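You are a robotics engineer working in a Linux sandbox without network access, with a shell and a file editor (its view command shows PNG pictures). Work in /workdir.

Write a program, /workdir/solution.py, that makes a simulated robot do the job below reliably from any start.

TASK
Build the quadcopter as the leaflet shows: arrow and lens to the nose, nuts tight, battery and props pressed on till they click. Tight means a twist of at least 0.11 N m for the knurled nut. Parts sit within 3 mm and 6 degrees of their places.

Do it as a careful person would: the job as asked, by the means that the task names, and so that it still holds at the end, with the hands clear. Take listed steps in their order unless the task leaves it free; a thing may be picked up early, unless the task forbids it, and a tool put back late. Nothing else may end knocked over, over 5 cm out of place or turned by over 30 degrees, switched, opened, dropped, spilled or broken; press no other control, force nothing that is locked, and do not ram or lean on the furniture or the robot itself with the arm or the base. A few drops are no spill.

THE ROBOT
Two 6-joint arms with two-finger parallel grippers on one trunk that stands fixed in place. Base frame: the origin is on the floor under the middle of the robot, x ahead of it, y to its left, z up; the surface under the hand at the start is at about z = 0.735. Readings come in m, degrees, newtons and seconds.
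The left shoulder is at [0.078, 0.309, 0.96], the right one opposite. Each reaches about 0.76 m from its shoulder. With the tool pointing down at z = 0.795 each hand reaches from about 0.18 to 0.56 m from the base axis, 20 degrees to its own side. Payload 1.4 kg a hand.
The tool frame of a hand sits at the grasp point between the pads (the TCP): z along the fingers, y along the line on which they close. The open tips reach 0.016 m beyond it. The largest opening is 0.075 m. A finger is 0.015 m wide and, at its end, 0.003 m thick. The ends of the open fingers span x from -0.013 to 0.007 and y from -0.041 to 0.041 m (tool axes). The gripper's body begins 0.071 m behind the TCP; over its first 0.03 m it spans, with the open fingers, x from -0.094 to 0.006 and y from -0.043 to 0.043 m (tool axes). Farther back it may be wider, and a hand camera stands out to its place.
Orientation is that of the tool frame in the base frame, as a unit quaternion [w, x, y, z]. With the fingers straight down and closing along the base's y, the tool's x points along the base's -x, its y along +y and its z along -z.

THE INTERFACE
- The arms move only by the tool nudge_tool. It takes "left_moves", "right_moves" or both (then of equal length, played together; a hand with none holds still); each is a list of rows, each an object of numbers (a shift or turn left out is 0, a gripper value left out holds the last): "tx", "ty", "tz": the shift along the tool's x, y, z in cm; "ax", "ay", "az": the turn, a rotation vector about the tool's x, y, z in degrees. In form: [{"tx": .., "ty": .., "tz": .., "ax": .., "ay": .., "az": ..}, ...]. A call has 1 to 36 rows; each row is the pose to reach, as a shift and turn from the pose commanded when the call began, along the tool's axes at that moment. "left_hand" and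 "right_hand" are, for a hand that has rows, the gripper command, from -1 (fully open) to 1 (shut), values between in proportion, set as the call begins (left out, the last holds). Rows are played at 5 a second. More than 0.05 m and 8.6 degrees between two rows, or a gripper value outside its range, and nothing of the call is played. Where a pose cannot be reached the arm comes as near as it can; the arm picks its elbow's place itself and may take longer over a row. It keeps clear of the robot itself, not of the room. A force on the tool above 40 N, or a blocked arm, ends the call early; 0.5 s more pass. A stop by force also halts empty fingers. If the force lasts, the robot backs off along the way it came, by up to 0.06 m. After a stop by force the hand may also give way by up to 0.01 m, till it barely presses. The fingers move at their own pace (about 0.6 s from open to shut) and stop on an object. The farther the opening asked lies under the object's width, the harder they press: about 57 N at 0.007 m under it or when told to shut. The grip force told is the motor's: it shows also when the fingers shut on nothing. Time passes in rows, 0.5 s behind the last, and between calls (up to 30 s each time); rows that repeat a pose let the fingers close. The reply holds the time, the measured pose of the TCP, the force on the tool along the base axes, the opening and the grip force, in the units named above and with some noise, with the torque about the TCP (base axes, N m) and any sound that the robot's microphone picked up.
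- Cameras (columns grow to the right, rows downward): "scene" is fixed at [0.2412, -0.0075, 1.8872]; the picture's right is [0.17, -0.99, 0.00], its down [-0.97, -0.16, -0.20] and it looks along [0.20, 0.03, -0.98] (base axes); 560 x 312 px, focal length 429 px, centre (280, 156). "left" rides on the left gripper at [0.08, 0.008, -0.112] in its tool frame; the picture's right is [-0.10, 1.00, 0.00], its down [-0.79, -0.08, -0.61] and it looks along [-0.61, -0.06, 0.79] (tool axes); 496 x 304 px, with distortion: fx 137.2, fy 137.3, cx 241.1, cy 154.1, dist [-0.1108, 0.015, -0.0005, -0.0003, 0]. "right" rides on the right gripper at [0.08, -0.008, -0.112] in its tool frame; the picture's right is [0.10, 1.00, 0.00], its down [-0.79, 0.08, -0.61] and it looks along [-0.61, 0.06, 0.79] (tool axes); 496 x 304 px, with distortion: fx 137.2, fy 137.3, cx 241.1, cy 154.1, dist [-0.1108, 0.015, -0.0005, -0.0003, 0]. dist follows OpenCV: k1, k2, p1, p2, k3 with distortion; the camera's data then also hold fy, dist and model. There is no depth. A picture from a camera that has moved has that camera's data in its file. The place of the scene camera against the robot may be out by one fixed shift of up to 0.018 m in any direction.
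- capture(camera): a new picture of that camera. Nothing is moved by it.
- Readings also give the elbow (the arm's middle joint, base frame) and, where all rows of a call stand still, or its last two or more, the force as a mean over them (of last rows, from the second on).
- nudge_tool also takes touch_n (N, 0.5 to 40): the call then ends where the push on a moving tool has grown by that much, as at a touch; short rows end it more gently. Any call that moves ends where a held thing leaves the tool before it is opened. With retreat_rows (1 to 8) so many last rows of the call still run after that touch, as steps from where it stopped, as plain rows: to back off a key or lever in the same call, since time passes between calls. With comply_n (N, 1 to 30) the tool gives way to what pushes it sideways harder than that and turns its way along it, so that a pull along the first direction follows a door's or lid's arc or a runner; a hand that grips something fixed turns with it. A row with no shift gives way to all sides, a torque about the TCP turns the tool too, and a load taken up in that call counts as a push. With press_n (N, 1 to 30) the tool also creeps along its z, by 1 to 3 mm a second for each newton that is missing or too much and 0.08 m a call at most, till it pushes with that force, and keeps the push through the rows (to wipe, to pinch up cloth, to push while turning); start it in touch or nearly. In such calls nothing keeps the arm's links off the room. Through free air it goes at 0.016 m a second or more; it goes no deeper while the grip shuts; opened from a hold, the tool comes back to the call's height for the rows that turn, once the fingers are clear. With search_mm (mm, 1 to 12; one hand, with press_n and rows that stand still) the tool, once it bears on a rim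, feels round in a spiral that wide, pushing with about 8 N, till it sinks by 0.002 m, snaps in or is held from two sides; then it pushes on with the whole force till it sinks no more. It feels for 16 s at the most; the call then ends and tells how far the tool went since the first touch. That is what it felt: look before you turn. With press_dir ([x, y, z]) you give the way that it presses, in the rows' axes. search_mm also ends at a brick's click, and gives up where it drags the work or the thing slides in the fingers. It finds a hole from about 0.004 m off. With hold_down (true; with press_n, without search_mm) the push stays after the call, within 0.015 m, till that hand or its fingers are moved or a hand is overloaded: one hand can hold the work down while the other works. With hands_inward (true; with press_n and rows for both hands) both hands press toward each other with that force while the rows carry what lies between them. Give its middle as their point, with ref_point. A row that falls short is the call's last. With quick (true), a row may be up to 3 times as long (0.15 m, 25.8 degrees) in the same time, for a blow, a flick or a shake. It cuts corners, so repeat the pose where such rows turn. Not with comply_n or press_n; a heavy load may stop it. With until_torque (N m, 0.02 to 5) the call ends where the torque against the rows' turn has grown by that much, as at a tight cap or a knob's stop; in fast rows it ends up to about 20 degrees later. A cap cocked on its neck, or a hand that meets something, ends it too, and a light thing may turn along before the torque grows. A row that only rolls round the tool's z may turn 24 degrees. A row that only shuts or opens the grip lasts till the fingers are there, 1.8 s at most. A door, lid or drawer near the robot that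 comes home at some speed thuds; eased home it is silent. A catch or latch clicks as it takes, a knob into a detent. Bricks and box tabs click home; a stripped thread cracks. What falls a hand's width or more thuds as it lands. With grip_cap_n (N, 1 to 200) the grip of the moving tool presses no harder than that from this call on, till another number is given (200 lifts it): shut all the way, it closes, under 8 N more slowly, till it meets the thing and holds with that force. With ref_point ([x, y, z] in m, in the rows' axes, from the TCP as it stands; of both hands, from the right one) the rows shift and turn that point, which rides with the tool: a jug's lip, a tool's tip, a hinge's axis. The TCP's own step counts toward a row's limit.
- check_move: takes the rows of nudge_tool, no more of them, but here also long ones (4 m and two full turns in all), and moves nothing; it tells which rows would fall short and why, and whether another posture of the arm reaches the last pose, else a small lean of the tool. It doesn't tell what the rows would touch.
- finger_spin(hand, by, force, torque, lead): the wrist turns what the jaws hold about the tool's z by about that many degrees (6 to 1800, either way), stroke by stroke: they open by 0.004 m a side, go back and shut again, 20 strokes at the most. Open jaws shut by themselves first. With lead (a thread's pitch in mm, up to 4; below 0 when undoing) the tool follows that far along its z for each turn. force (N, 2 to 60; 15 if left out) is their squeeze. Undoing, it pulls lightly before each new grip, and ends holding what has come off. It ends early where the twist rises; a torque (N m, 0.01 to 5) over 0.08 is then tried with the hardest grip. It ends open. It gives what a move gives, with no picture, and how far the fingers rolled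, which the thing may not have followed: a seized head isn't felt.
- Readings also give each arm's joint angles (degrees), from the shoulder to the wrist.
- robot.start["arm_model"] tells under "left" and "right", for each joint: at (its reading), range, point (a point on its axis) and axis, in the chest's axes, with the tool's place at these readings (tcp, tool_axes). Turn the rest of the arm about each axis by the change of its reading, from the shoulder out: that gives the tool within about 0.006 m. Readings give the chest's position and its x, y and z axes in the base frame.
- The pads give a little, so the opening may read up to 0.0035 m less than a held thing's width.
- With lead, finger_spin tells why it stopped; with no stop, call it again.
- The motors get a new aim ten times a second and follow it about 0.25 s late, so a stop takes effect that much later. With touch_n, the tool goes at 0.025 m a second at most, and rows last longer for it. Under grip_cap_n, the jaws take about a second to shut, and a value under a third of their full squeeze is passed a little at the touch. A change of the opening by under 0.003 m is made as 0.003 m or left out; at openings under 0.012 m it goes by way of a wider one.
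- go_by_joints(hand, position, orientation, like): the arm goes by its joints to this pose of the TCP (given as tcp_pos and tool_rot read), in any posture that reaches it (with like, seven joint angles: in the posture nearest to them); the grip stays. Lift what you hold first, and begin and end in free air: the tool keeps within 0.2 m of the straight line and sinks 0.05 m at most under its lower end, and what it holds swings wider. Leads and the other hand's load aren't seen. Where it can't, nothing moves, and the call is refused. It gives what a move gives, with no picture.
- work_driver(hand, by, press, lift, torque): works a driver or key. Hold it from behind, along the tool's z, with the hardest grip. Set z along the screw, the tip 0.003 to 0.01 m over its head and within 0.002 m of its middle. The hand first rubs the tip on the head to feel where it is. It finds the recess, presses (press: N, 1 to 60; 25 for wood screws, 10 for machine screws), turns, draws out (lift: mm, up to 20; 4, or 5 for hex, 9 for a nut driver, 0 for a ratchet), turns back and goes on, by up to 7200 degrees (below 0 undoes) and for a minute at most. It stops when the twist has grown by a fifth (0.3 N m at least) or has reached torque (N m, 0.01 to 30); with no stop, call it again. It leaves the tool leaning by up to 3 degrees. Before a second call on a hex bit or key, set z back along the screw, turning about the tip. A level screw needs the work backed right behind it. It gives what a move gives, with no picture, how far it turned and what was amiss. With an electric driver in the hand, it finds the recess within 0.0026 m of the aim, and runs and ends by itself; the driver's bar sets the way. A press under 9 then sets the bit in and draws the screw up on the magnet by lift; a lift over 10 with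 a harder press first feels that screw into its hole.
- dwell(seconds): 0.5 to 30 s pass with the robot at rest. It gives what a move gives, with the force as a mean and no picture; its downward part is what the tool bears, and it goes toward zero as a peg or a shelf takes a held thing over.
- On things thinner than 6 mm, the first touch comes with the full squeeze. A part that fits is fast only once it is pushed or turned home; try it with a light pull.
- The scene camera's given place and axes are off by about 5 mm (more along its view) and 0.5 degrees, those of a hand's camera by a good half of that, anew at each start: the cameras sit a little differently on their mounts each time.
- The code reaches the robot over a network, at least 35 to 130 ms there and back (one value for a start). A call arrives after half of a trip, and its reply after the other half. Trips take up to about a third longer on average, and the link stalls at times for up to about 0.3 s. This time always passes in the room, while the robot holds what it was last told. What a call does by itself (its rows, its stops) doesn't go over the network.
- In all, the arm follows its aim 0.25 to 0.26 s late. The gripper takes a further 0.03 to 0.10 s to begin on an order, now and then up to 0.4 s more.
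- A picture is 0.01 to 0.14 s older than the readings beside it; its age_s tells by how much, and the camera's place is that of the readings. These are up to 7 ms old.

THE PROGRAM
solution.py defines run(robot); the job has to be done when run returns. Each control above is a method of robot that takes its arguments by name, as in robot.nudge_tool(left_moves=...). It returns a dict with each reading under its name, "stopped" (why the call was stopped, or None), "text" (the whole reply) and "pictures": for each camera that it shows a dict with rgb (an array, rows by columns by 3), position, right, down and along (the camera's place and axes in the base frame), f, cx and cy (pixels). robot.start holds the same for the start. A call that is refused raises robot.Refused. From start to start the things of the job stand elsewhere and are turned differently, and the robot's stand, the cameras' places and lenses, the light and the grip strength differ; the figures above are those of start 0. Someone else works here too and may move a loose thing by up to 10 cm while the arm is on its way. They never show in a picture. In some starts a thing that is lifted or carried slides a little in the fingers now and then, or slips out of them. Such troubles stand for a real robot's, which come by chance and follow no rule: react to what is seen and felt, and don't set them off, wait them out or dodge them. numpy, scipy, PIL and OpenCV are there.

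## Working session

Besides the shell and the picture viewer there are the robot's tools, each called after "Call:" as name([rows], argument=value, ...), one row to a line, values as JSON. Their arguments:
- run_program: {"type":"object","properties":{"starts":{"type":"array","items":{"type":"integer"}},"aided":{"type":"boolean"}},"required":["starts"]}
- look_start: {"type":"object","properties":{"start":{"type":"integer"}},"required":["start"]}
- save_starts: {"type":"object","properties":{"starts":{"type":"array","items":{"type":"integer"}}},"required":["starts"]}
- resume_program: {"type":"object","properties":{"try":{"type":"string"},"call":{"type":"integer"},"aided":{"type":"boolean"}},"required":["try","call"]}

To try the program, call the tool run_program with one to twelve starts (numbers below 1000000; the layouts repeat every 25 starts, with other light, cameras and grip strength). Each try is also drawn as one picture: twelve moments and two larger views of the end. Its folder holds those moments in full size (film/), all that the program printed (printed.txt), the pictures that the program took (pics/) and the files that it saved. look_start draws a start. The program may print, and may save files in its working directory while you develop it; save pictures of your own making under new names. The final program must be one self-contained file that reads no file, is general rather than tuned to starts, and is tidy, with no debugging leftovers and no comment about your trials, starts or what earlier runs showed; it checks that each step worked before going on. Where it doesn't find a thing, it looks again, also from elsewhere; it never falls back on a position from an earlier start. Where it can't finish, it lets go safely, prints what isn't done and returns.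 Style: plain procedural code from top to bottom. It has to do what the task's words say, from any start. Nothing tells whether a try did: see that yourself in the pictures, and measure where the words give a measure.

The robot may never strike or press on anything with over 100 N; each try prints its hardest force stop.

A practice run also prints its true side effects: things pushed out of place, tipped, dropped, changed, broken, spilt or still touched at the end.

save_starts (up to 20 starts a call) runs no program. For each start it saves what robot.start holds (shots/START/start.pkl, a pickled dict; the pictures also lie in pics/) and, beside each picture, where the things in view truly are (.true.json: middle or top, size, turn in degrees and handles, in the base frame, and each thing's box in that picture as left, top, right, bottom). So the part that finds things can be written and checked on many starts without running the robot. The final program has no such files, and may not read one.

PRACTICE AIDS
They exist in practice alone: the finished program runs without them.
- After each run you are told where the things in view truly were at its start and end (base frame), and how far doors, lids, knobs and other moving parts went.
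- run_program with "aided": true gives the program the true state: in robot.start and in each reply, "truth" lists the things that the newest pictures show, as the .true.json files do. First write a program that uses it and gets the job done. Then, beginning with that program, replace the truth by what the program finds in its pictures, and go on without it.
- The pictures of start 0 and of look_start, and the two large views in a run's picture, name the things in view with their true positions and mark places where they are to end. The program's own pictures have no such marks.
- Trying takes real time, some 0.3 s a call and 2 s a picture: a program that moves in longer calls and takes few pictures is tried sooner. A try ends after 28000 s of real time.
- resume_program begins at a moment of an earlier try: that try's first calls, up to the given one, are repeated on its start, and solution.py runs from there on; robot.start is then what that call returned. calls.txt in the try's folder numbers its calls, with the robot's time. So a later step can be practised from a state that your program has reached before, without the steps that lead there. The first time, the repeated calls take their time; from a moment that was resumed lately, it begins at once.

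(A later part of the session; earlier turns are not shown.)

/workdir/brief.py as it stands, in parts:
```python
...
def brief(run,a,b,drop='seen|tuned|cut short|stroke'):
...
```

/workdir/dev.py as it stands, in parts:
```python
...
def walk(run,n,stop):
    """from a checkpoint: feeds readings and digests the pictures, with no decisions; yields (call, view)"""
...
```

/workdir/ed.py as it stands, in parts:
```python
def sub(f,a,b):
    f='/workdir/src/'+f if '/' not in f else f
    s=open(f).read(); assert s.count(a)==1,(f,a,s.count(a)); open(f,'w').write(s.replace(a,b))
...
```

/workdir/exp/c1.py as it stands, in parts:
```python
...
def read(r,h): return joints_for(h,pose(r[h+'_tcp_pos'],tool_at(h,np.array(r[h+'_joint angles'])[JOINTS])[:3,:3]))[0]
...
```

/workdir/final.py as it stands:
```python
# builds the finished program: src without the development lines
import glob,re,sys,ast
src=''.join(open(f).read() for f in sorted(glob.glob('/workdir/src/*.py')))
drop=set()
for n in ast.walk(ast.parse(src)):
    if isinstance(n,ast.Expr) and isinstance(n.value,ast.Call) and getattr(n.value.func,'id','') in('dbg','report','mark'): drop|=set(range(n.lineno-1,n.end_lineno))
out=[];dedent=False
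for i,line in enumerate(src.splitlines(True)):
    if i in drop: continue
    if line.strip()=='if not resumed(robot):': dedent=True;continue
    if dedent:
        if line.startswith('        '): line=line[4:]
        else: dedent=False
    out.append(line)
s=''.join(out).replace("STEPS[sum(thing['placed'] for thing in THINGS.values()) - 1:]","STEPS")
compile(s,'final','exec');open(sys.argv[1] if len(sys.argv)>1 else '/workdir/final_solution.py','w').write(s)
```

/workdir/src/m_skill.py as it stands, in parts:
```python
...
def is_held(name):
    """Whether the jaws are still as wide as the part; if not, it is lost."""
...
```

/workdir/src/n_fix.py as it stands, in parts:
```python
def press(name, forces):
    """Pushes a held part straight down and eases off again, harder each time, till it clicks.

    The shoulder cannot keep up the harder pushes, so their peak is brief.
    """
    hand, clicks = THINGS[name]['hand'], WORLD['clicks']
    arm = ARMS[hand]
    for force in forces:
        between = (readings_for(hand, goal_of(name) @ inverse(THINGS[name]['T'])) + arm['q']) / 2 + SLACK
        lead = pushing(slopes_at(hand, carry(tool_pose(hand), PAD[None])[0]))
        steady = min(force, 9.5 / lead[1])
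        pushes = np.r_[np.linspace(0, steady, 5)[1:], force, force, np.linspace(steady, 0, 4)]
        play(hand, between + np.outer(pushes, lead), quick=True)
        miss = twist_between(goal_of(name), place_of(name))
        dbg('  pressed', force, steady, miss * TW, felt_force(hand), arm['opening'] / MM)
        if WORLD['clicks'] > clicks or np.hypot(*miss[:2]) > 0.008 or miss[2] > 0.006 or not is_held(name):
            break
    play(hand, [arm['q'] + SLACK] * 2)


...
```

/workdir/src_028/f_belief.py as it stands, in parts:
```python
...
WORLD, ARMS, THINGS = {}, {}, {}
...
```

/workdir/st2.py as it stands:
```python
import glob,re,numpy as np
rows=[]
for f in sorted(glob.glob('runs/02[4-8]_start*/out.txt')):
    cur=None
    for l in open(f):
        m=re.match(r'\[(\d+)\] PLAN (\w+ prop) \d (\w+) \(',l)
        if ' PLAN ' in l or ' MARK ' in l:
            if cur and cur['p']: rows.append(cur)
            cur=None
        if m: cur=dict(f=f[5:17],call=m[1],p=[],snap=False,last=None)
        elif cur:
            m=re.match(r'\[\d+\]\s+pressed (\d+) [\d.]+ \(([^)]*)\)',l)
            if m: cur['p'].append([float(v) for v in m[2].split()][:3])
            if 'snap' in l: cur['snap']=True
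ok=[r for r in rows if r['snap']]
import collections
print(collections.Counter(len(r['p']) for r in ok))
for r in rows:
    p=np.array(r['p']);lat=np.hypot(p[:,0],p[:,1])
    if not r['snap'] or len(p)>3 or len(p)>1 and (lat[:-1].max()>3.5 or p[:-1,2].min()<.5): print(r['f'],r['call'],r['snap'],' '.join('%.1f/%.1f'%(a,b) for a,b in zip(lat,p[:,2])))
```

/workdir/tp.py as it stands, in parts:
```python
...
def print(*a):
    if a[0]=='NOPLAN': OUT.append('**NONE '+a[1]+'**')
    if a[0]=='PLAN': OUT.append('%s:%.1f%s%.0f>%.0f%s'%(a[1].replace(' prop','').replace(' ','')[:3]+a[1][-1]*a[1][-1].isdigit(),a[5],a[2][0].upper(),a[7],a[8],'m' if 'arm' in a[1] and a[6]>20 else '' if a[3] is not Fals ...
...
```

```bash
cd /workdir && sed 's/(\\w+ prop) \\d/(battery)/' st2.py > st3.py && python3 st3.py; cat > p1.py <<'EOF'
exec(open('/workdir/ed.py').read())
sub('n_fix.py','''    arm = ARMS[hand]
    for force in forces:
''','''    arm, leeway = ARMS[hand], 0.008
    for force in forces:
''')
sub('n_fix.py','''np.hypot(*miss[:2]) > 0.008 or miss[2] > 0.006 or not is_held(name):
            break
''','''np.hypot(*miss[:2]) > leeway or miss[2] > 0.006 or not is_held(name):
            break
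        leeway = 0.0035 if np.hypot(*miss[:2]) > 0.0035 else 0.008
''')
sub('n_fix.py','''    The shoulder cannot keep up the harder pushes, so their peak is brief.
''','''    The shoulder cannot keep up the harder pushes, so their peak is brief. A part that stays out of line is spared them.
''')
EOF
python3 p1.py; ./mk.sh exp/full.py; sed -n 1,25p src/n_fix.py
```

```text
Counter({1: 28, 2: 23, 4: 1})
025_start118 702 False 2.1/1.3 1.5/2.0 0.6/1.9 0.9/1.4 0.5/1.3
025_start129 871 True 1.7/2.5 2.3/2.2 3.1/2.0 2.4/1.0
026_start127 646 True 0.4/0.4 0.0/-0.7
027_start141 672 True 1.2/0.4 0.9/-0.7
027_start155 649 True 0.4/0.4 0.9/-0.9


def press(name, forces):
    """Pushes a held part straight down and eases off again, harder each time, till it clicks.

    The shoulder cannot keep up the harder pushes, so their peak is brief. A part that stays out of line is spared them.
    """
    hand, clicks = THINGS[name]['hand'], WORLD['clicks']
    arm, leeway = ARMS[hand], 0.008
    for force in forces:
        between = (readings_for(hand, goal_of(name) @ inverse(THINGS[name]['T'])) + arm['q']) / 2 + SLACK
        lead = pushing(slopes_at(hand, carry(tool_pose(hand), PAD[None])[0]))
        steady = min(force, 9.5 / lead[1])
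        pushes = np.r_[np.linspace(0, steady, 5)[1:], force, force, np.linspace(steady, 0, 4)]
        play(hand, between + np.outer(pushes, lead), quick=True)
        miss = twist_between(goal_of(name), place_of(name))
        dbg('  pressed', force, steady, miss * TW, felt_force(hand), arm['opening'] / MM)
        if WORLD['clicks'] > clicks or np.hypot(*miss[:2]) > leeway or miss[2] > 0.006 or not is_held(name):
            break
        leeway = 0.0035 if np.hypot(*miss[:2]) > 0.0035 else 0.008
    play(hand, [arm['q'] + SLACK] * 2)


# ---------------------------------------------------------------- screwing a nut down
```

```bash
cd /workdir && rm -rf src_029 && cp -r src src_029
python3 final.py && python3 - <<'EOF'
import ast,builtins
src=open('/workdir/final_solution.py').read();t=ast.parse(src)
defined=set(dir(builtins))
for n in ast.walk(t):
    if isinstance(n,(ast.FunctionDef,)): defined.add(n.name)
    elif isinstance(n,ast.Name) and isinstance(n.ctx,ast.Store): defined.add(n.id)
    elif isinstance(n,ast.arg): defined.add(n.arg)
    elif isinstance(n,ast.alias): defined.add((n.asname or n.name).split('.')[0])
    elif isinstance(n,ast.ExceptHandler) and n.name: defined.add(n.name)
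used={n.id for n in ast.walk(t) if isinstance(n,ast.Name) and isinstance(n.ctx,ast.Load)}
print('undefined',used-defined)
top=[n.name for n in t.body if isinstance(n,ast.FunctionDef)]+[x.id for n in t.body if isinstance(n,ast.Assign) for tg in n.targets for x in ast.walk(tg) if isinstance(x,ast.Name)]
print('unused top',[n for n in top if n not in used])
for f in t.body:
    if isinstance(f,ast.FunctionDef):
        st={n.id for n in ast.walk(f) if isinstance(n,ast.Name) and isinstance(n.ctx,ast.Store)}|{a.arg for a in f.args.args}
        ld={n.id for n in ast.walk(f) if isinstance(n,ast.Name) and isinstance(n.ctx,ast.Load)}
        if st-ld-{'_'}: print(f.name,st-ld-{'_'})
print('long',[i+1 for i,l in enumerate(src.splitlines()) if len(l)>130])
EOF
```

```text
undefined set()
unused top ['felt_force', 'run']
outline_samples {'depth'}
poses_at {'perfect'}
long [1575, 1684]
```

Call:
run_program(starts=[184,220,174,179,171,192,182,163,165,169,168,173])

```text
start 184: the program ran to its end; ended at 3445 s after 1229 calls; force stops 0; side effects: qd prop3 on the floor; picture: runs/029_start184/film.png
truly, at the start (base frame, m): motor arm middle [0.409, 0.364, 0.762], turned 97.0 degrees; motor arm middle [0.512, 0.391, 0.762], turned 62.0 degrees; motor arm middle [0.555, 0.073, 0.762], turned -27.0 degrees; motor arm middle [0.636, 0.427, 0.762], turned -111.0 degrees; arm clamp plate middle [0.435, 0.18, 0.757], turned -90.0 degrees; motor driver board middle [0.57, -0.117, 0.751], turned -104.0 degrees; autopilot board middle [0.615, 0.18, 0.757], turned -90.0 degrees; nose camera middle [0.64, 0.253, 0.758], turned 21.0 degrees; top deck middle [0.619, -0.247, 0.766], turned 169.0 degrees; knurled nut middle [0.398, -0.061, 0.753], turned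 169.0 degrees; knurled nut middle [0.345, -0.044, 0.743], turned -102.0 degrees; knurled nut middle [0.368, 0.015, 0.753], turned -91.0 degrees; knurled nut middle [0.388, -0.135, 0.753], turned -168.0 degrees; clip-in battery middle [0.597, -0.398, 0.761], turned 165.0 degrees; orange push-on prop middle [0.4, -0.375, 0.757], turned -90.0 degrees; green push-on prop middle [0.486, -0.253, 0.754], turned 153.0 degrees
truly, at the end (base frame, m): motor arm middle [0.619, 0.03, 0.765], turned 44.0 degrees; motor arm middle [0.505, -0.083, 0.765], turned -134.0 degrees; motor arm middle [0.618, -0.081, 0.765], turned -43.0 degrees; motor arm middle [0.504, 0.03, 0.765], turned 136.0 degrees; arm clamp plate middle [0.561, -0.025, 0.756], turned -91.0 degrees; motor driver board middle [0.561, -0.025, 0.762], turned -91.0 degrees; autopilot board middle [0.561, -0.025, 0.77], turned -91.0 degrees; nose camera middle [0.498, -0.025, 0.762], turned -91.0 degrees; top deck middle [0.549, -0.026, 0.777], turned -91.0 degrees; knurled nut middle [0.532, -0.054, 0.793], turned 96.0 degrees; knurled nut middle [0.59, -0.055, 0.793], turned 112.0 degrees; clip-in battery middle [0.562, -0.026, 0.801], turned 89.0 degrees; orange push-on prop middle [0.658, -0.118, 0.784], turned -13.0 degrees; green push-on prop middle [0.658, 0.067, 0.784], turned 163.0 degrees; orange push-on prop middle [0.465, -0.412, 0.754], turned 91.0 degrees; carbon arm middle [0.299, 0.684, 0.952], turned 3.0 degrees

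start 220: the program ran to its end; ended at 3655 s after 1396 calls; force stops 0; side effects: none; picture: runs/029_start220/film.png
truly, at the start (base frame, m): motor arm middle [0.455, 0.305, 0.762], turned 90.0 degrees; motor arm middle [0.517, 0.305, 0.762], turned 90.0 degrees; motor arm middle [0.579, 0.305, 0.762], turned 90.0 degrees; motor arm middle [0.641, 0.305, 0.762], turned 90.0 degrees; arm clamp plate middle [0.485, 0.18, 0.757], turned -90.0 degrees; motor driver board middle [0.434, 0.019, 0.751], turned 95.0 degrees; autopilot board middle [0.642, 0.122, 0.751], turned 99.0 degrees; nose camera middle [0.692, 0.283, 0.758], turned 119.0 degrees; top deck middle [0.644, -0.441, 0.766], turned -118.0 degrees; knurled nut middle [0.512, -0.035, 0.753], turned 180.0 degrees; knurled nut middle [0.475, -0.05, 0.753], turned 7.0 degrees; knurled nut middle [0.415, -0.328, 0.753], turned 137.0 degrees; knurled nut middle [0.427, -0.068, 0.753], turned -153.0 degrees; clip-in battery middle [0.654, -0.112, 0.761], turned -27.0 degrees; orange push-on prop middle [0.45, -0.375, 0.757], turned -90.0 degrees; green push-on prop middle [0.511, -0.168, 0.754], turned 16.0 degrees
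truly, at the end (base frame, m): motor arm middle [0.568, 0.037, 0.765], turned 133.0 degrees; motor arm middle [0.676, -0.08, 0.765], turned -46.0 degrees; motor arm middle [0.68, 0.033, 0.765], turned 43.0 degrees; motor arm middle [0.564, -0.076, 0.765], turned -136.0 degrees; arm clamp plate middle [0.622, -0.022, 0.756], turned -93.0 degrees; motor driver board middle [0.622, -0.022, 0.762], turned 87.0 degrees; autopilot board middle [0.622, -0.022, 0.77], turned -92.0 degrees; nose camera middle [0.558, -0.02, 0.762], turned -92.0 degrees; top deck middle [0.609, -0.021, 0.777], turned -93.0 degrees; knurled nut middle [0.592, -0.05, 0.793], turned 176.0 degrees; knurled nut middle [0.594, 0.008, 0.793], turned 14.0 degrees; knurled nut middle [0.652, 0.006, 0.793], turned 118.0 degrees; knurled nut middle [0.65, -0.052, 0.793], turned -150.0 degrees; clip-in battery middle [0.622, -0.022, 0.801], turned -93.0 degrees; orange push-on prop middle [0.531, 0.076, 0.784], turned 133.0 degrees; green push-on prop middle [0.719, 0.07, 0.784], turned 13.0 degrees
/ 2, hand)
    ~~~~~~~~~~^^^^^^^^^^^^^^^^^^^^^^^^^^^^^
  File "solution.py", line 1481, in look_round
    views.append(look(hand))
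                 ~~~~^^^^^^
  File "solution.py", line 1127, in look
    view = digest(hand, WORLD['robot'].capture(camera=hand)['pictures'][hand])
                        ~~~~~~~~~~~~~~~~~~~~~~^^^^^^^^^^^^^
  File "solution.py", line 2584, in call
    if t0 - _T0 > 9300: raise RuntimeError('real-time cap of the practice harness')
                        ^^^^^^^^^^^^^^^^^^^^^^^^^^^^^^^^^^^^^^^^^^^^^^^^^^^^^^^^^^^
RuntimeError: real-time cap of the practice harness

start 174: the program ran to its end; ended at 2501 s after 1045 calls; force stops 0; side effects: none; picture: runs/029_start174/film.png
truly, at the start (base frame, m): motor arm middle [0.341, 0.426, 0.762], turned -6.0 degrees; motor arm middle [0.377, 0.346, 0.762], turned -4.0 degrees; motor arm middle [0.46, 0.084, 0.762], turned 161.0 degrees; motor arm middle [0.491, 0.305, 0.762], turned 90.0 degrees; arm clamp plate middle [0.335, 0.18, 0.757], turned -90.0 degrees; motor driver board middle [0.307, -0.032, 0.751], turned 32.0 degrees; autopilot board middle [0.579, 0.359, 0.751], turned 130.0 degrees; nose camera middle [0.543, 0.216, 0.758], turned 133.0 degrees; top deck middle [0.533, -0.282, 0.766], turned 2.0 degrees; knurled nut middle [0.268, 0.03, 0.753], turned -31.0 degrees; knurled nut middle [0.436, -0.146, 0.753], turned 76.0 degrees; knurled nut middle [0.275, -0.223, 0.753], turned -150.0 degrees; knurled nut middle [0.266, -0.127, 0.753], turned -177.0 degrees; clip-in battery middle [0.514, -0.456, 0.761], turned -13.0 degrees; orange push-on prop middle [0.3, -0.375, 0.757], turned -90.0 degrees; green push-on prop middle [0.392, -0.375, 0.757], turned -90.0 degrees
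truly, at the end (base frame, m): motor arm middle [0.417, 0.034, 0.765], turned 137.0 degrees; motor arm middle [0.421, -0.079, 0.765], turned -133.0 degrees; motor arm middle [0.529, 0.039, 0.765], turned 47.0 degrees; motor arm middle [0.534, -0.074, 0.765], turned -43.0 degrees; arm clamp plate middle [0.475, -0.02, 0.756], turned -177.0 degrees; motor driver board middle [0.476, -0.02, 0.762], turned -88.0 degrees; autopilot board middle [0.475, -0.02, 0.77], turned -88.0 degrees; nose camera middle [0.412, -0.022, 0.762], turned -88.0 degrees; top deck middle [0.463, -0.02, 0.777], turned -87.0 degrees; knurled nut middle [0.447, -0.05, 0.793], turned -107.0 degrees; knurled nut middle [0.445, 0.008, 0.793], turned -69.0 degrees; knurled nut middle [0.503, 0.01, 0.793], turned -80.0 degrees; clip-in battery middle [0.476, -0.02, 0.801], turned 93.0 degrees; orange push-on prop middle [0.573, -0.111, 0.784], turned 17.0 degrees; green push-on prop middle [0.384, -0.118, 0.784], turned 48.0 degrees; orange push-on prop middle [0.377, 0.071, 0.784], turned 137.0 degrees

start 179: the program ran to its end; ended at 3426 s after 1364 calls; force stops 0; side effects: none; picture: runs/029_start179/film.png
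truly, at the start (base frame, m): motor arm middle [0.39, 0.448, 0.762], turned 94.0 degrees; motor arm middle [0.467, 0.355, 0.762], turned 90.0 degrees; motor arm middle [0.529, 0.355, 0.762], turned 90.0 degrees; motor arm middle [0.591, 0.355, 0.762], turned 90.0 degrees; arm clamp plate middle [0.435, 0.23, 0.757], turned -90.0 degrees; motor driver board middle [0.554, 0.198, 0.754], turned -96.0 degrees; autopilot board middle [0.636, 0.205, 0.754], turned -128.0 degrees; nose camera middle [0.703, 0.419, 0.758], turned -174.0 degrees; top deck middle [0.613, -0.128, 0.766], turned -3.0 degrees; knurled nut middle [0.379, -0.153, 0.753], turned 96.0 degrees; clip-in battery middle [0.632, -0.345, 0.761], turned 125.0 degrees; orange push-on prop middle [0.442, -0.429, 0.745], turned -10.0 degrees; green push-on prop middle [0.374, -0.293, 0.754], turned -60.0 degrees; orange push-on prop middle [0.421, -0.085, 0.754], turned -35.0 degrees; green push-on prop middle [0.446, -0.325, 0.757], turned -90.0 degrees; carbon arm middle [0.299, 0.734, 0.952], turned 3.0 degrees
truly, at the end (base frame, m): motor arm middle [0.516, -0.025, 0.765], turned -137.0 degrees; motor arm middle [0.629, -0.029, 0.765], turned -47.0 degrees; motor arm middle [0.633, 0.084, 0.765], turned 42.0 degrees; motor arm middle [0.521, 0.089, 0.765], turned 132.0 degrees; arm clamp plate middle [0.575, 0.03, 0.756], turned 177.0 degrees; nose camera middle [0.511, 0.033, 0.762], turned -93.0 degrees; top deck middle [0.562, 0.031, 0.777], turned -93.0 degrees; knurled nut middle [0.547, 0.06, 0.793], turned 47.0 degrees; clip-in battery middle [0.575, 0.031, 0.801], turned -93.0 degrees; orange push-on prop middle [0.485, 0.129, 0.784], turned -79.0 degrees; green push-on prop middle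 [0.476, -0.061, 0.784], turned -137.0 degrees; orange push-on prop middle [0.666, -0.068, 0.784], turned 14.0 degrees; green push-on prop middle [0.673, 0.12, 0.784], turned 162.0 degrees

start 171: the program ran to its end; ended at 3348 s after 1338 calls; force stops 0; side effects: none; picture: runs/029_start171/film.png
truly, at the start (base frame, m): motor arm middle [0.43, 0.278, 0.762], turned 78.0 degrees; motor arm middle [0.517, 0.255, 0.762], turned 90.0 degrees; motor arm middle [0.579, 0.255, 0.762], turned 90.0 degrees; motor arm middle [0.752, 0.325, 0.762], turned -28.0 degrees; arm clamp plate middle [0.485, 0.13, 0.757], turned -90.0 degrees; motor driver board middle [0.43, -0.019, 0.751], turned 167.0 degrees; autopilot board middle [0.688, 0.155, 0.754], turned -2.0 degrees; nose camera middle [0.693, 0.239, 0.758], turned -69.0 degrees; top deck middle [0.65, -0.179, 0.766], turned -101.0 degrees; clip-in battery middle [0.689, -0.378, 0.761], turned 137.0 degrees; orange push-on prop middle [0.45, -0.425, 0.757], turned -90.0 degrees; green push-on prop middle [0.542, -0.425, 0.757], turned -90.0 degrees; orange push-on prop middle [0.588, -0.425, 0.757], turned -90.0 degrees; green push-on prop middle [0.527, -0.291, 0.754], turned -141.0 degrees; carbon arm middle [0.349, 0.634, 0.952], turned 3.0 degrees; drone prop middle [0.213, 0.668, 0.953], turned 8.0 degrees
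truly, at the end (base frame, m): motor arm middle [0.567, -0.016, 0.765], turned 137.0 degrees; motor arm middle [0.68, -0.012, 0.765], turned 46.0 degrees; motor arm middle [0.683, -0.125, 0.765], turned -44.0 degrees; motor arm middle [0.571, -0.128, 0.765], turned -132.0 degrees; arm clamp plate middle [0.625, -0.07, 0.756], turned -88.0 degrees; motor driver board middle [0.625, -0.07, 0.762], turned 91.0 degrees; autopilot board middle [0.625, -0.07, 0.77], turned -88.0 degrees; nose camera middle [0.561, -0.072, 0.762], turned -88.0 degrees; top deck middle [0.613, -0.07, 0.777], turned -88.0 degrees; knurled nut middle [0.595, -0.042, 0.793], turned -139.0 degrees; knurled nut middle [0.653, -0.04, 0.793], turned 113.0 degrees; clip-in battery middle [0.626, -0.069, 0.801], turned 92.0 degrees; orange push-on prop middle [0.527, 0.021, 0.784], turned 33.0 degrees; green push-on prop middle [0.535, -0.168, 0.784], turned 47.0 degrees; orange push-on prop middle [0.721, -0.163, 0.784], turned -9.0 degrees; green push-on prop middle [0.718, 0.026, 0.784], turned 0.0 degrees

start 192: the program ran to its end; ended at 3456 s after 1319 calls; force stops 0; side effects: none; picture: runs/029_start192/film.png
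truly, at the start (base frame, m): motor arm middle [0.405, 0.305, 0.762], turned 90.0 degrees; motor arm middle [0.462, 0.36, 0.762], turned 94.0 degrees; motor arm middle [0.567, 0.281, 0.762], turned -170.0 degrees; motor arm middle [0.673, 0.435, 0.762], turned -130.0 degrees; arm clamp plate middle [0.435, 0.18, 0.757], turned -90.0 degrees; motor driver board middle [0.581, 0.093, 0.751], turned 127.0 degrees; autopilot board middle [0.64, 0.17, 0.755], turned -16.0 degrees; nose camera middle [0.611, 0.334, 0.758], turned -107.0 degrees; top deck middle [0.626, -0.213, 0.766], turned -177.0 degrees; knurled nut middle [0.383, -0.118, 0.753], turned 56.0 degrees; knurled nut middle [0.345, -0.181, 0.743], turned -91.0 degrees; knurled nut middle [0.574, -0.123, 0.753], turned -53.0 degrees; knurled nut middle [0.486, -0.085, 0.753], turned -57.0 degrees; clip-in battery middle [0.624, -0.439, 0.761], turned -114.0 degrees; orange push-on prop middle [0.376, -0.462, 0.754], turned -67.0 degrees; green push-on prop middle [0.486, -0.354, 0.754], turned -74.0 degrees
truly, at the end (base frame, m): motor arm middle [0.634, 0.035, 0.765], turned 43.0 degrees; motor arm middle [0.521, 0.04, 0.765], turned 132.0 degrees; motor arm middle [0.628, -0.079, 0.765], turned -48.0 degrees; motor arm middle [0.516, -0.074, 0.765], turned -137.0 degrees; arm clamp plate middle [0.575, -0.019, 0.756], turned -93.0 degrees; nose camera middle [0.511, -0.017, 0.762], turned -92.0 degrees; top deck middle [0.562, -0.019, 0.777], turned -93.0 degrees; knurled nut middle [0.605, 0.008, 0.793], turned 111.0 degrees; knurled nut middle [0.547, 0.01, 0.793], turned 105.0 degrees; knurled nut middle [0.545, -0.047, 0.793], turned -46.0 degrees; knurled nut middle [0.602, -0.05, 0.793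], turned -58.0 degrees; clip-in battery middle [0.575, -0.02, 0.801], turned -93.0 degrees; orange push-on prop middle [0.484, 0.079, 0.784], turned -47.0 degrees; green push-on prop middle [0.476, -0.11, 0.784], turned 43.0 degrees; orange push-on prop middle [0.664, -0.12, 0.784], turned -4.0 degrees; green push-on prop middle [0.673, 0.071, 0.784], turned 162.0 degrees

start 182: the program ran to its end; ended at 2890 s after 1234 calls; force stops 0; side effects: none; picture: runs/029_start182/film.png
truly, at the start (base frame, m): motor arm middle [0.335, 0.186, 0.762], turned 151.0 degrees; motor arm middle [0.342, 0.341, 0.762], turned -147.0 degrees; motor arm middle [0.429, 0.205, 0.762], turned 90.0 degrees; motor arm middle [0.502, 0.287, 0.762], turned -91.0 degrees; arm clamp plate middle [0.335, 0.08, 0.757], turned -90.0 degrees; motor driver board middle [0.351, -0.041, 0.751], turned -81.0 degrees; autopilot board middle [0.536, -0.001, 0.751], turned 14.0 degrees; nose camera middle [0.556, 0.105, 0.758], turned -61.0 degrees; top deck middle [0.542, -0.33, 0.766], turned -90.0 degrees; knurled nut middle [0.333, -0.193, 0.753], turned 125.0 degrees; knurled nut middle [0.295, -0.032, 0.753], turned -150.0 degrees; knurled nut middle [0.285, -0.577, 0.743], turned 0.0 degrees; knurled nut middle [0.271, -0.323, 0.753], turned 178.0 degrees; clip-in battery middle [0.492, -0.518, 0.761], turned -17.0 degrees; orange push-on prop middle [0.261, -0.452, 0.754], turned -87.0 degrees; green push-on prop middle [0.31, -0.281, 0.754], turned 0.0 degrees
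truly, at the end (base frame, m): motor arm middle [0.529, -0.179, 0.765], turned -48.0 degrees; motor arm middle [0.417, -0.174, 0.765], turned -137.0 degrees; motor arm middle [0.534, -0.066, 0.765], turned 43.0 degrees; motor arm middle [0.421, -0.061, 0.765], turned 133.0 degrees; arm clamp plate middle [0.475, -0.12, 0.756], turned 178.0 degrees; motor driver board middle [0.476, -0.12, 0.762], turned -3.0 degrees; autopilot board middle [0.475, -0.12, 0.77], turned -93.0 degrees; nose camera middle [0.412, -0.117, 0.762], turned -93.0 degrees; top deck middle [0.463, -0.119, 0.777], turned -92.0 degrees; knurled nut middle [0.506, -0.092, 0.793], turned 134.0 degrees; knurled nut middle [0.448, -0.09, 0.793], turned 170.0 degrees; knurled nut middle [0.445, -0.147, 0.793], turned 137.0 degrees; clip-in battery middle [0.476, -0.12, 0.801], turned 88.0 degrees; orange push-on prop middle [0.385, -0.021, 0.784], turned 133.0 degrees; green push-on prop middle [0.574, -0.029, 0.784], turned -152.0 degrees; orange push-on prop middle [0.565, -0.218, 0.784], turned 163.0 degrees

start 163: the program ran to its end; ended at 3186 s after 1280 calls; force stops 0; side effects: none; picture: runs/029_start163/film.png
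truly, at the start (base frame, m): motor arm middle [0.355, 0.255, 0.762], turned 90.0 degrees; motor arm middle [0.398, 0.255, 0.762], turned 91.0 degrees; motor arm middle [0.478, 0.296, 0.762], turned 102.0 degrees; motor arm middle [0.556, 0.399, 0.762], turned -102.0 degrees; arm clamp plate middle [0.385, 0.13, 0.757], turned -90.0 degrees; motor driver board middle [0.45, -0.151, 0.753], turned 137.0 degrees; autopilot board middle [0.559, 0.01, 0.751], turned -102.0 degrees; nose camera middle [0.587, 0.188, 0.758], turned -27.0 degrees; top deck middle [0.592, -0.28, 0.766], turned -90.0 degrees; knurled nut middle [0.354, -0.039, 0.753], turned -125.0 degrees; knurled nut middle [0.361, -0.117, 0.753], turned 166.0 degrees; knurled nut middle [0.509, -0.323, 0.753], turned 151.0 degrees; clip-in battery middle [0.568, -0.372, 0.761], turned 104.0 degrees; orange push-on prop middle [0.317, -0.29, 0.754], turned 75.0 degrees; green push-on prop middle [0.438, -0.463, 0.754], turned 96.0 degrees; orange push-on prop middle [0.534, -0.512, 0.754], turned 109.0 degrees
truly, at the end (base frame, m): motor arm middle [0.579, -0.129, 0.765], turned -47.0 degrees; motor arm middle [0.584, -0.017, 0.765], turned 42.0 degrees; motor arm middle [0.471, -0.011, 0.765], turned 132.0 degrees; motor arm middle [0.466, -0.124, 0.765], turned -137.0 degrees; arm clamp plate middle [0.525, -0.07, 0.756], turned 177.0 degrees; motor driver board middle [0.525, -0.07, 0.762], turned 177.0 degrees; autopilot board middle [0.525, -0.07, 0.77], turned -93.0 degrees; nose camera middle [0.462, -0.067, 0.762], turned -93.0 degrees; top deck middle [0.512, -0.07, 0.777], turned -92.0 degrees; knurled nut middle [0.555, -0.042, 0.793], turned 167.0 degrees; knurled nut middle [0.497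, -0.04, 0.793], turned 162.0 degrees; clip-in battery middle [0.525, -0.071, 0.801], turned 88.0 degrees; orange push-on prop middle [0.615, -0.168, 0.784], turned 12.0 degrees; green push-on prop middle [0.427, -0.161, 0.784], turned 43.0 degrees; orange push-on prop middle [0.435, 0.03, 0.784], turned 132.0 degrees; green push-on prop middle [0.624, 0.019, 0.784], turned 12.0 degrees

start 165: the program ran to its end; ended at 3076 s after 1327 calls; force stops 0; side effects: none; picture: runs/029_start165/film.png
truly, at the start (base frame, m): motor arm middle [0.309, 0.389, 0.762], turned -85.0 degrees; motor arm middle [0.427, 0.32, 0.762], turned -85.0 degrees; motor arm middle [0.413, 0.474, 0.746], turned -175.0 degrees; motor arm middle [0.664, 0.381, 0.762], turned 172.0 degrees; arm clamp plate middle [0.385, 0.18, 0.757], turned -90.0 degrees; motor driver board middle [0.373, 0.05, 0.751], turned -66.0 degrees; autopilot board middle [0.545, 0.151, 0.754], turned 7.0 degrees; nose camera middle [0.59, 0.07, 0.758], turned -62.0 degrees; top deck middle [0.546, -0.234, 0.766], turned -170.0 degrees; knurled nut middle [0.344, -0.044, 0.753], turned -129.0 degrees; knurled nut middle [0.481, -0.079, 0.753], turned -4.0 degrees; knurled nut middle [0.527, -0.108, 0.753], turned -38.0 degrees; clip-in battery middle [0.565, -0.455, 0.761], turned 133.0 degrees; orange push-on prop middle [0.325, -0.363, 0.754], turned 95.0 degrees; green push-on prop middle [0.411, -0.349, 0.754], turned -80.0 degrees; orange push-on prop middle [0.488, -0.375, 0.757], turned -90.0 degrees
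truly, at the end (base frame, m): motor arm middle [0.584, 0.034, 0.765], turned 43.0 degrees; motor arm middle [0.578, -0.079, 0.765], turned -48.0 degrees; motor arm middle [0.466, -0.074, 0.765], turned -137.0 degrees; motor arm middle [0.471, 0.039, 0.765], turned 133.0 degrees; arm clamp plate middle [0.525, -0.02, 0.756], turned 177.0 degrees; nose camera middle [0.461, -0.017, 0.762], turned -92.0 degrees; top deck middle [0.512, -0.019, 0.777], turned -93.0 degrees; knurled nut middle [0.497, 0.01, 0.793], turned -75.0 degrees; knurled nut middle [0.553, -0.05, 0.793], turned -56.0 degrees; knurled nut middle [0.495, -0.048, 0.793], turned -4.0 degrees; knurled nut middle [0.555, 0.008, 0.793], turned -63.0 degrees; clip-in battery middle [0.525, -0.02, 0.801], turned 88.0 degrees; orange push-on prop middle [0.434, 0.079, 0.784], turned -48.0 degrees; green push-on prop middle [0.623, 0.071, 0.784], turned 162.0 degrees; orange push-on prop middle [0.614, -0.119, 0.784], turned 13.0 degrees; green push-on prop middle [0.427, -0.111, 0.784], turned 43.0 degrees

start 169: the program ran to its end; ended at 3508 s after 1440 calls; force stops 0; side effects: none; picture: runs/029_start169/film.png
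truly, at the start (base frame, m): motor arm middle [0.488, 0.39, 0.762], turned -22.0 degrees; motor arm middle [0.417, 0.255, 0.762], turned 90.0 degrees; motor arm middle [0.495, 0.27, 0.762], turned 91.0 degrees; motor arm middle [0.541, 0.255, 0.762], turned 90.0 degrees; arm clamp plate middle [0.385, 0.13, 0.757], turned -90.0 degrees; motor driver board middle [0.424, -0.166, 0.751], turned -104.0 degrees; autopilot board middle [0.565, 0.13, 0.757], turned -90.0 degrees; nose camera middle [0.56, 0.027, 0.758], turned 59.0 degrees; top deck middle [0.592, -0.28, 0.766], turned -90.0 degrees; knurled nut middle [0.3, -0.175, 0.743], turned -89.0 degrees; knurled nut middle [0.341, -0.136, 0.753], turned -45.0 degrees; clip-in battery middle [0.568, -0.352, 0.761], turned -90.0 degrees; orange push-on prop middle [0.315, -0.506, 0.754], turned -89.0 degrees; green push-on prop middle [0.506, -0.248, 0.754], turned 90.0 degrees; orange push-on prop middle [0.408, -0.224, 0.754], turned -1.0 degrees; green push-on prop middle [0.447, -0.437, 0.754], turned -95.0 degrees
truly, at the end (base frame, m): motor arm middle [0.466, -0.124, 0.765], turned -137.0 degrees; motor arm middle [0.579, -0.128, 0.765], turned -47.0 degrees; motor arm middle [0.471, -0.011, 0.765], turned 133.0 degrees; motor arm middle [0.585, -0.017, 0.765], turned 41.0 degrees; arm clamp plate middle [0.526, -0.07, 0.756], turned 177.0 degrees; nose camera middle [0.462, -0.067, 0.762], turned -92.0 degrees; top deck middle [0.512, -0.069, 0.777], turned -92.0 degrees; knurled nut middle [0.498, -0.04, 0.793], turned 51.0 degrees; knurled nut middle [0.556, -0.042, 0.793], turned -138.0 degrees; clip-in battery middle [0.525, -0.07, 0.801], turned -92.0 degrees; orange push-on prop middle [0.434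, 0.029, 0.784], turned -47.0 degrees; green push-on prop middle [0.625, 0.019, 0.784], turned 162.0 degrees; orange push-on prop middle [0.616, -0.168, 0.784], turned -2.0 degrees; green push-on prop middle [0.427, -0.16, 0.784], turned 43.0 degrees; carbon arm middle [0.249, 0.634, 0.952], turned 3.0 degrees; grey project board middle [0.505, -0.07, 0.745], turned -90.0 degrees

start 168: the program ran to its end; ended at 3527 s after 1489 calls; force stops 0; side effects: none; picture: runs/029_start168/film.png
truly, at the start (base frame, m): motor arm middle [0.305, 0.255, 0.762], turned 90.0 degrees; motor arm middle [0.367, 0.255, 0.762], turned 90.0 degrees; motor arm middle [0.429, 0.255, 0.762], turned 90.0 degrees; motor arm middle [0.534, 0.364, 0.762], turned -156.0 degrees; arm clamp plate middle [0.335, 0.13, 0.757], turned -90.0 degrees; motor driver board middle [0.352, -0.042, 0.751], turned -148.0 degrees; autopilot board middle [0.505, 0.044, 0.751], turned -137.0 degrees; nose camera middle [0.546, 0.203, 0.758], turned 112.0 degrees; top deck middle [0.542, -0.28, 0.766], turned -90.0 degrees; knurled nut middle [0.481, -0.201, 0.753], turned 145.0 degrees; knurled nut middle [0.271, -0.12, 0.753], turned 132.0 degrees; knurled nut middle [0.353, -0.163, 0.753], turned 65.0 degrees; knurled nut middle [0.282, -0.209, 0.753], turned 105.0 degrees; clip-in battery middle [0.547, -0.484, 0.761], turned 176.0 degrees; orange push-on prop middle [0.278, -0.45, 0.754], turned -75.0 degrees; green push-on prop middle [0.385, -0.268, 0.754], turned 2.0 degrees
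truly, at the end (base frame, m): motor arm middle [0.416, -0.016, 0.765], turned 138.0 degrees; motor arm middle [0.53, -0.011, 0.765], turned 47.0 degrees; motor arm middle [0.534, -0.124, 0.765], turned -43.0 degrees; motor arm middle [0.421, -0.128, 0.765], turned -133.0 degrees; arm clamp plate middle [0.476, -0.069, 0.756], turned -177.0 degrees; motor driver board middle [0.476, -0.069, 0.762], turned -178.0 degrees; autopilot board middle [0.476, -0.069, 0.77], turned -87.0 degrees; nose camera middle [0.413, -0.072, 0.762], turned -88.0 degrees; top deck middle [0.463, -0.07, 0.777], turned -87.0 degrees; knurled nut middle [0.503, -0.039, 0.793], turned -177.0 degrees; knurled nut middle [0.445, -0.042, 0.793], turned 27.0 degrees; knurled nut middle [0.506, -0.097, 0.793], turned -48.0 degrees; knurled nut middle [0.448, -0.1, 0.793], turned 93.0 degrees; clip-in battery middle [0.476, -0.069, 0.801], turned -87.0 degrees; orange push-on prop middle [0.574, -0.16, 0.784], turned -148.0 degrees; green push-on prop middle [0.566, 0.028, 0.784], turned -13.0 degrees

start 173: the program ran to its end; ended at 3293 s after 1315 calls; force stops 0; side effects: none; picture: runs/029_start173/film.png
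truly, at the start (base frame, m): motor arm middle [0.372, 0.317, 0.762], turned -96.0 degrees; motor arm middle [0.467, 0.255, 0.762], turned 90.0 degrees; motor arm middle [0.529, 0.255, 0.762], turned 90.0 degrees; motor arm middle [0.642, 0.297, 0.762], turned 97.0 degrees; arm clamp plate middle [0.435, 0.13, 0.757], turned -90.0 degrees; motor driver board middle [0.561, 0.1, 0.754], turned 81.0 degrees; autopilot board middle [0.635, 0.011, 0.751], turned 124.0 degrees; nose camera middle [0.726, 0.303, 0.758], turned 141.0 degrees; top deck middle [0.613, -0.253, 0.766], turned 177.0 degrees; knurled nut middle [0.535, -0.512, 0.753], turned 104.0 degrees; knurled nut middle [0.53, -0.34, 0.753], turned -93.0 degrees; knurled nut middle [0.431, -0.5, 0.753], turned 161.0 degrees; knurled nut middle [0.478, -0.529, 0.741], turned -133.0 degrees; clip-in battery middle [0.64, -0.405, 0.761], turned -100.0 degrees; orange push-on prop middle [0.491, -0.206, 0.754], turned 1.0 degrees; green push-on prop middle [0.575, -0.505, 0.754], turned -80.0 degrees
truly, at the end (base frame, m): motor arm middle [0.515, -0.124, 0.765], turned -137.0 degrees; motor arm middle [0.632, -0.015, 0.765], turned 45.0 degrees; motor arm middle [0.629, -0.129, 0.765], turned -47.0 degrees; motor arm middle [0.52, -0.011, 0.765], turned 133.0 degrees; arm clamp plate middle [0.575, -0.07, 0.756], turned -93.0 degrees; motor driver board middle [0.574, -0.07, 0.762], turned -3.0 degrees; autopilot board middle [0.574, -0.07, 0.77], turned -93.0 degrees; nose camera middle [0.511, -0.067, 0.762], turned -93.0 degrees; top deck middle [0.562, -0.069, 0.777], turned -93.0 degrees; knurled nut middle [0.605, -0.042, 0.793], turned 129.0 degrees; knurled nut middle [0.602, -0.1, 0.793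], turned -61.0 degrees; knurled nut middle [0.544, -0.098, 0.793], turned 168.0 degrees; knurled nut middle [0.547, -0.04, 0.793], turned -13.0 degrees; clip-in battery middle [0.575, -0.069, 0.801], turned -93.0 degrees; orange push-on prop middle [0.666, -0.168, 0.784], turned 13.0 degrees; green push-on prop middle [0.476, -0.161, 0.784], turned 43.0 degrees
```

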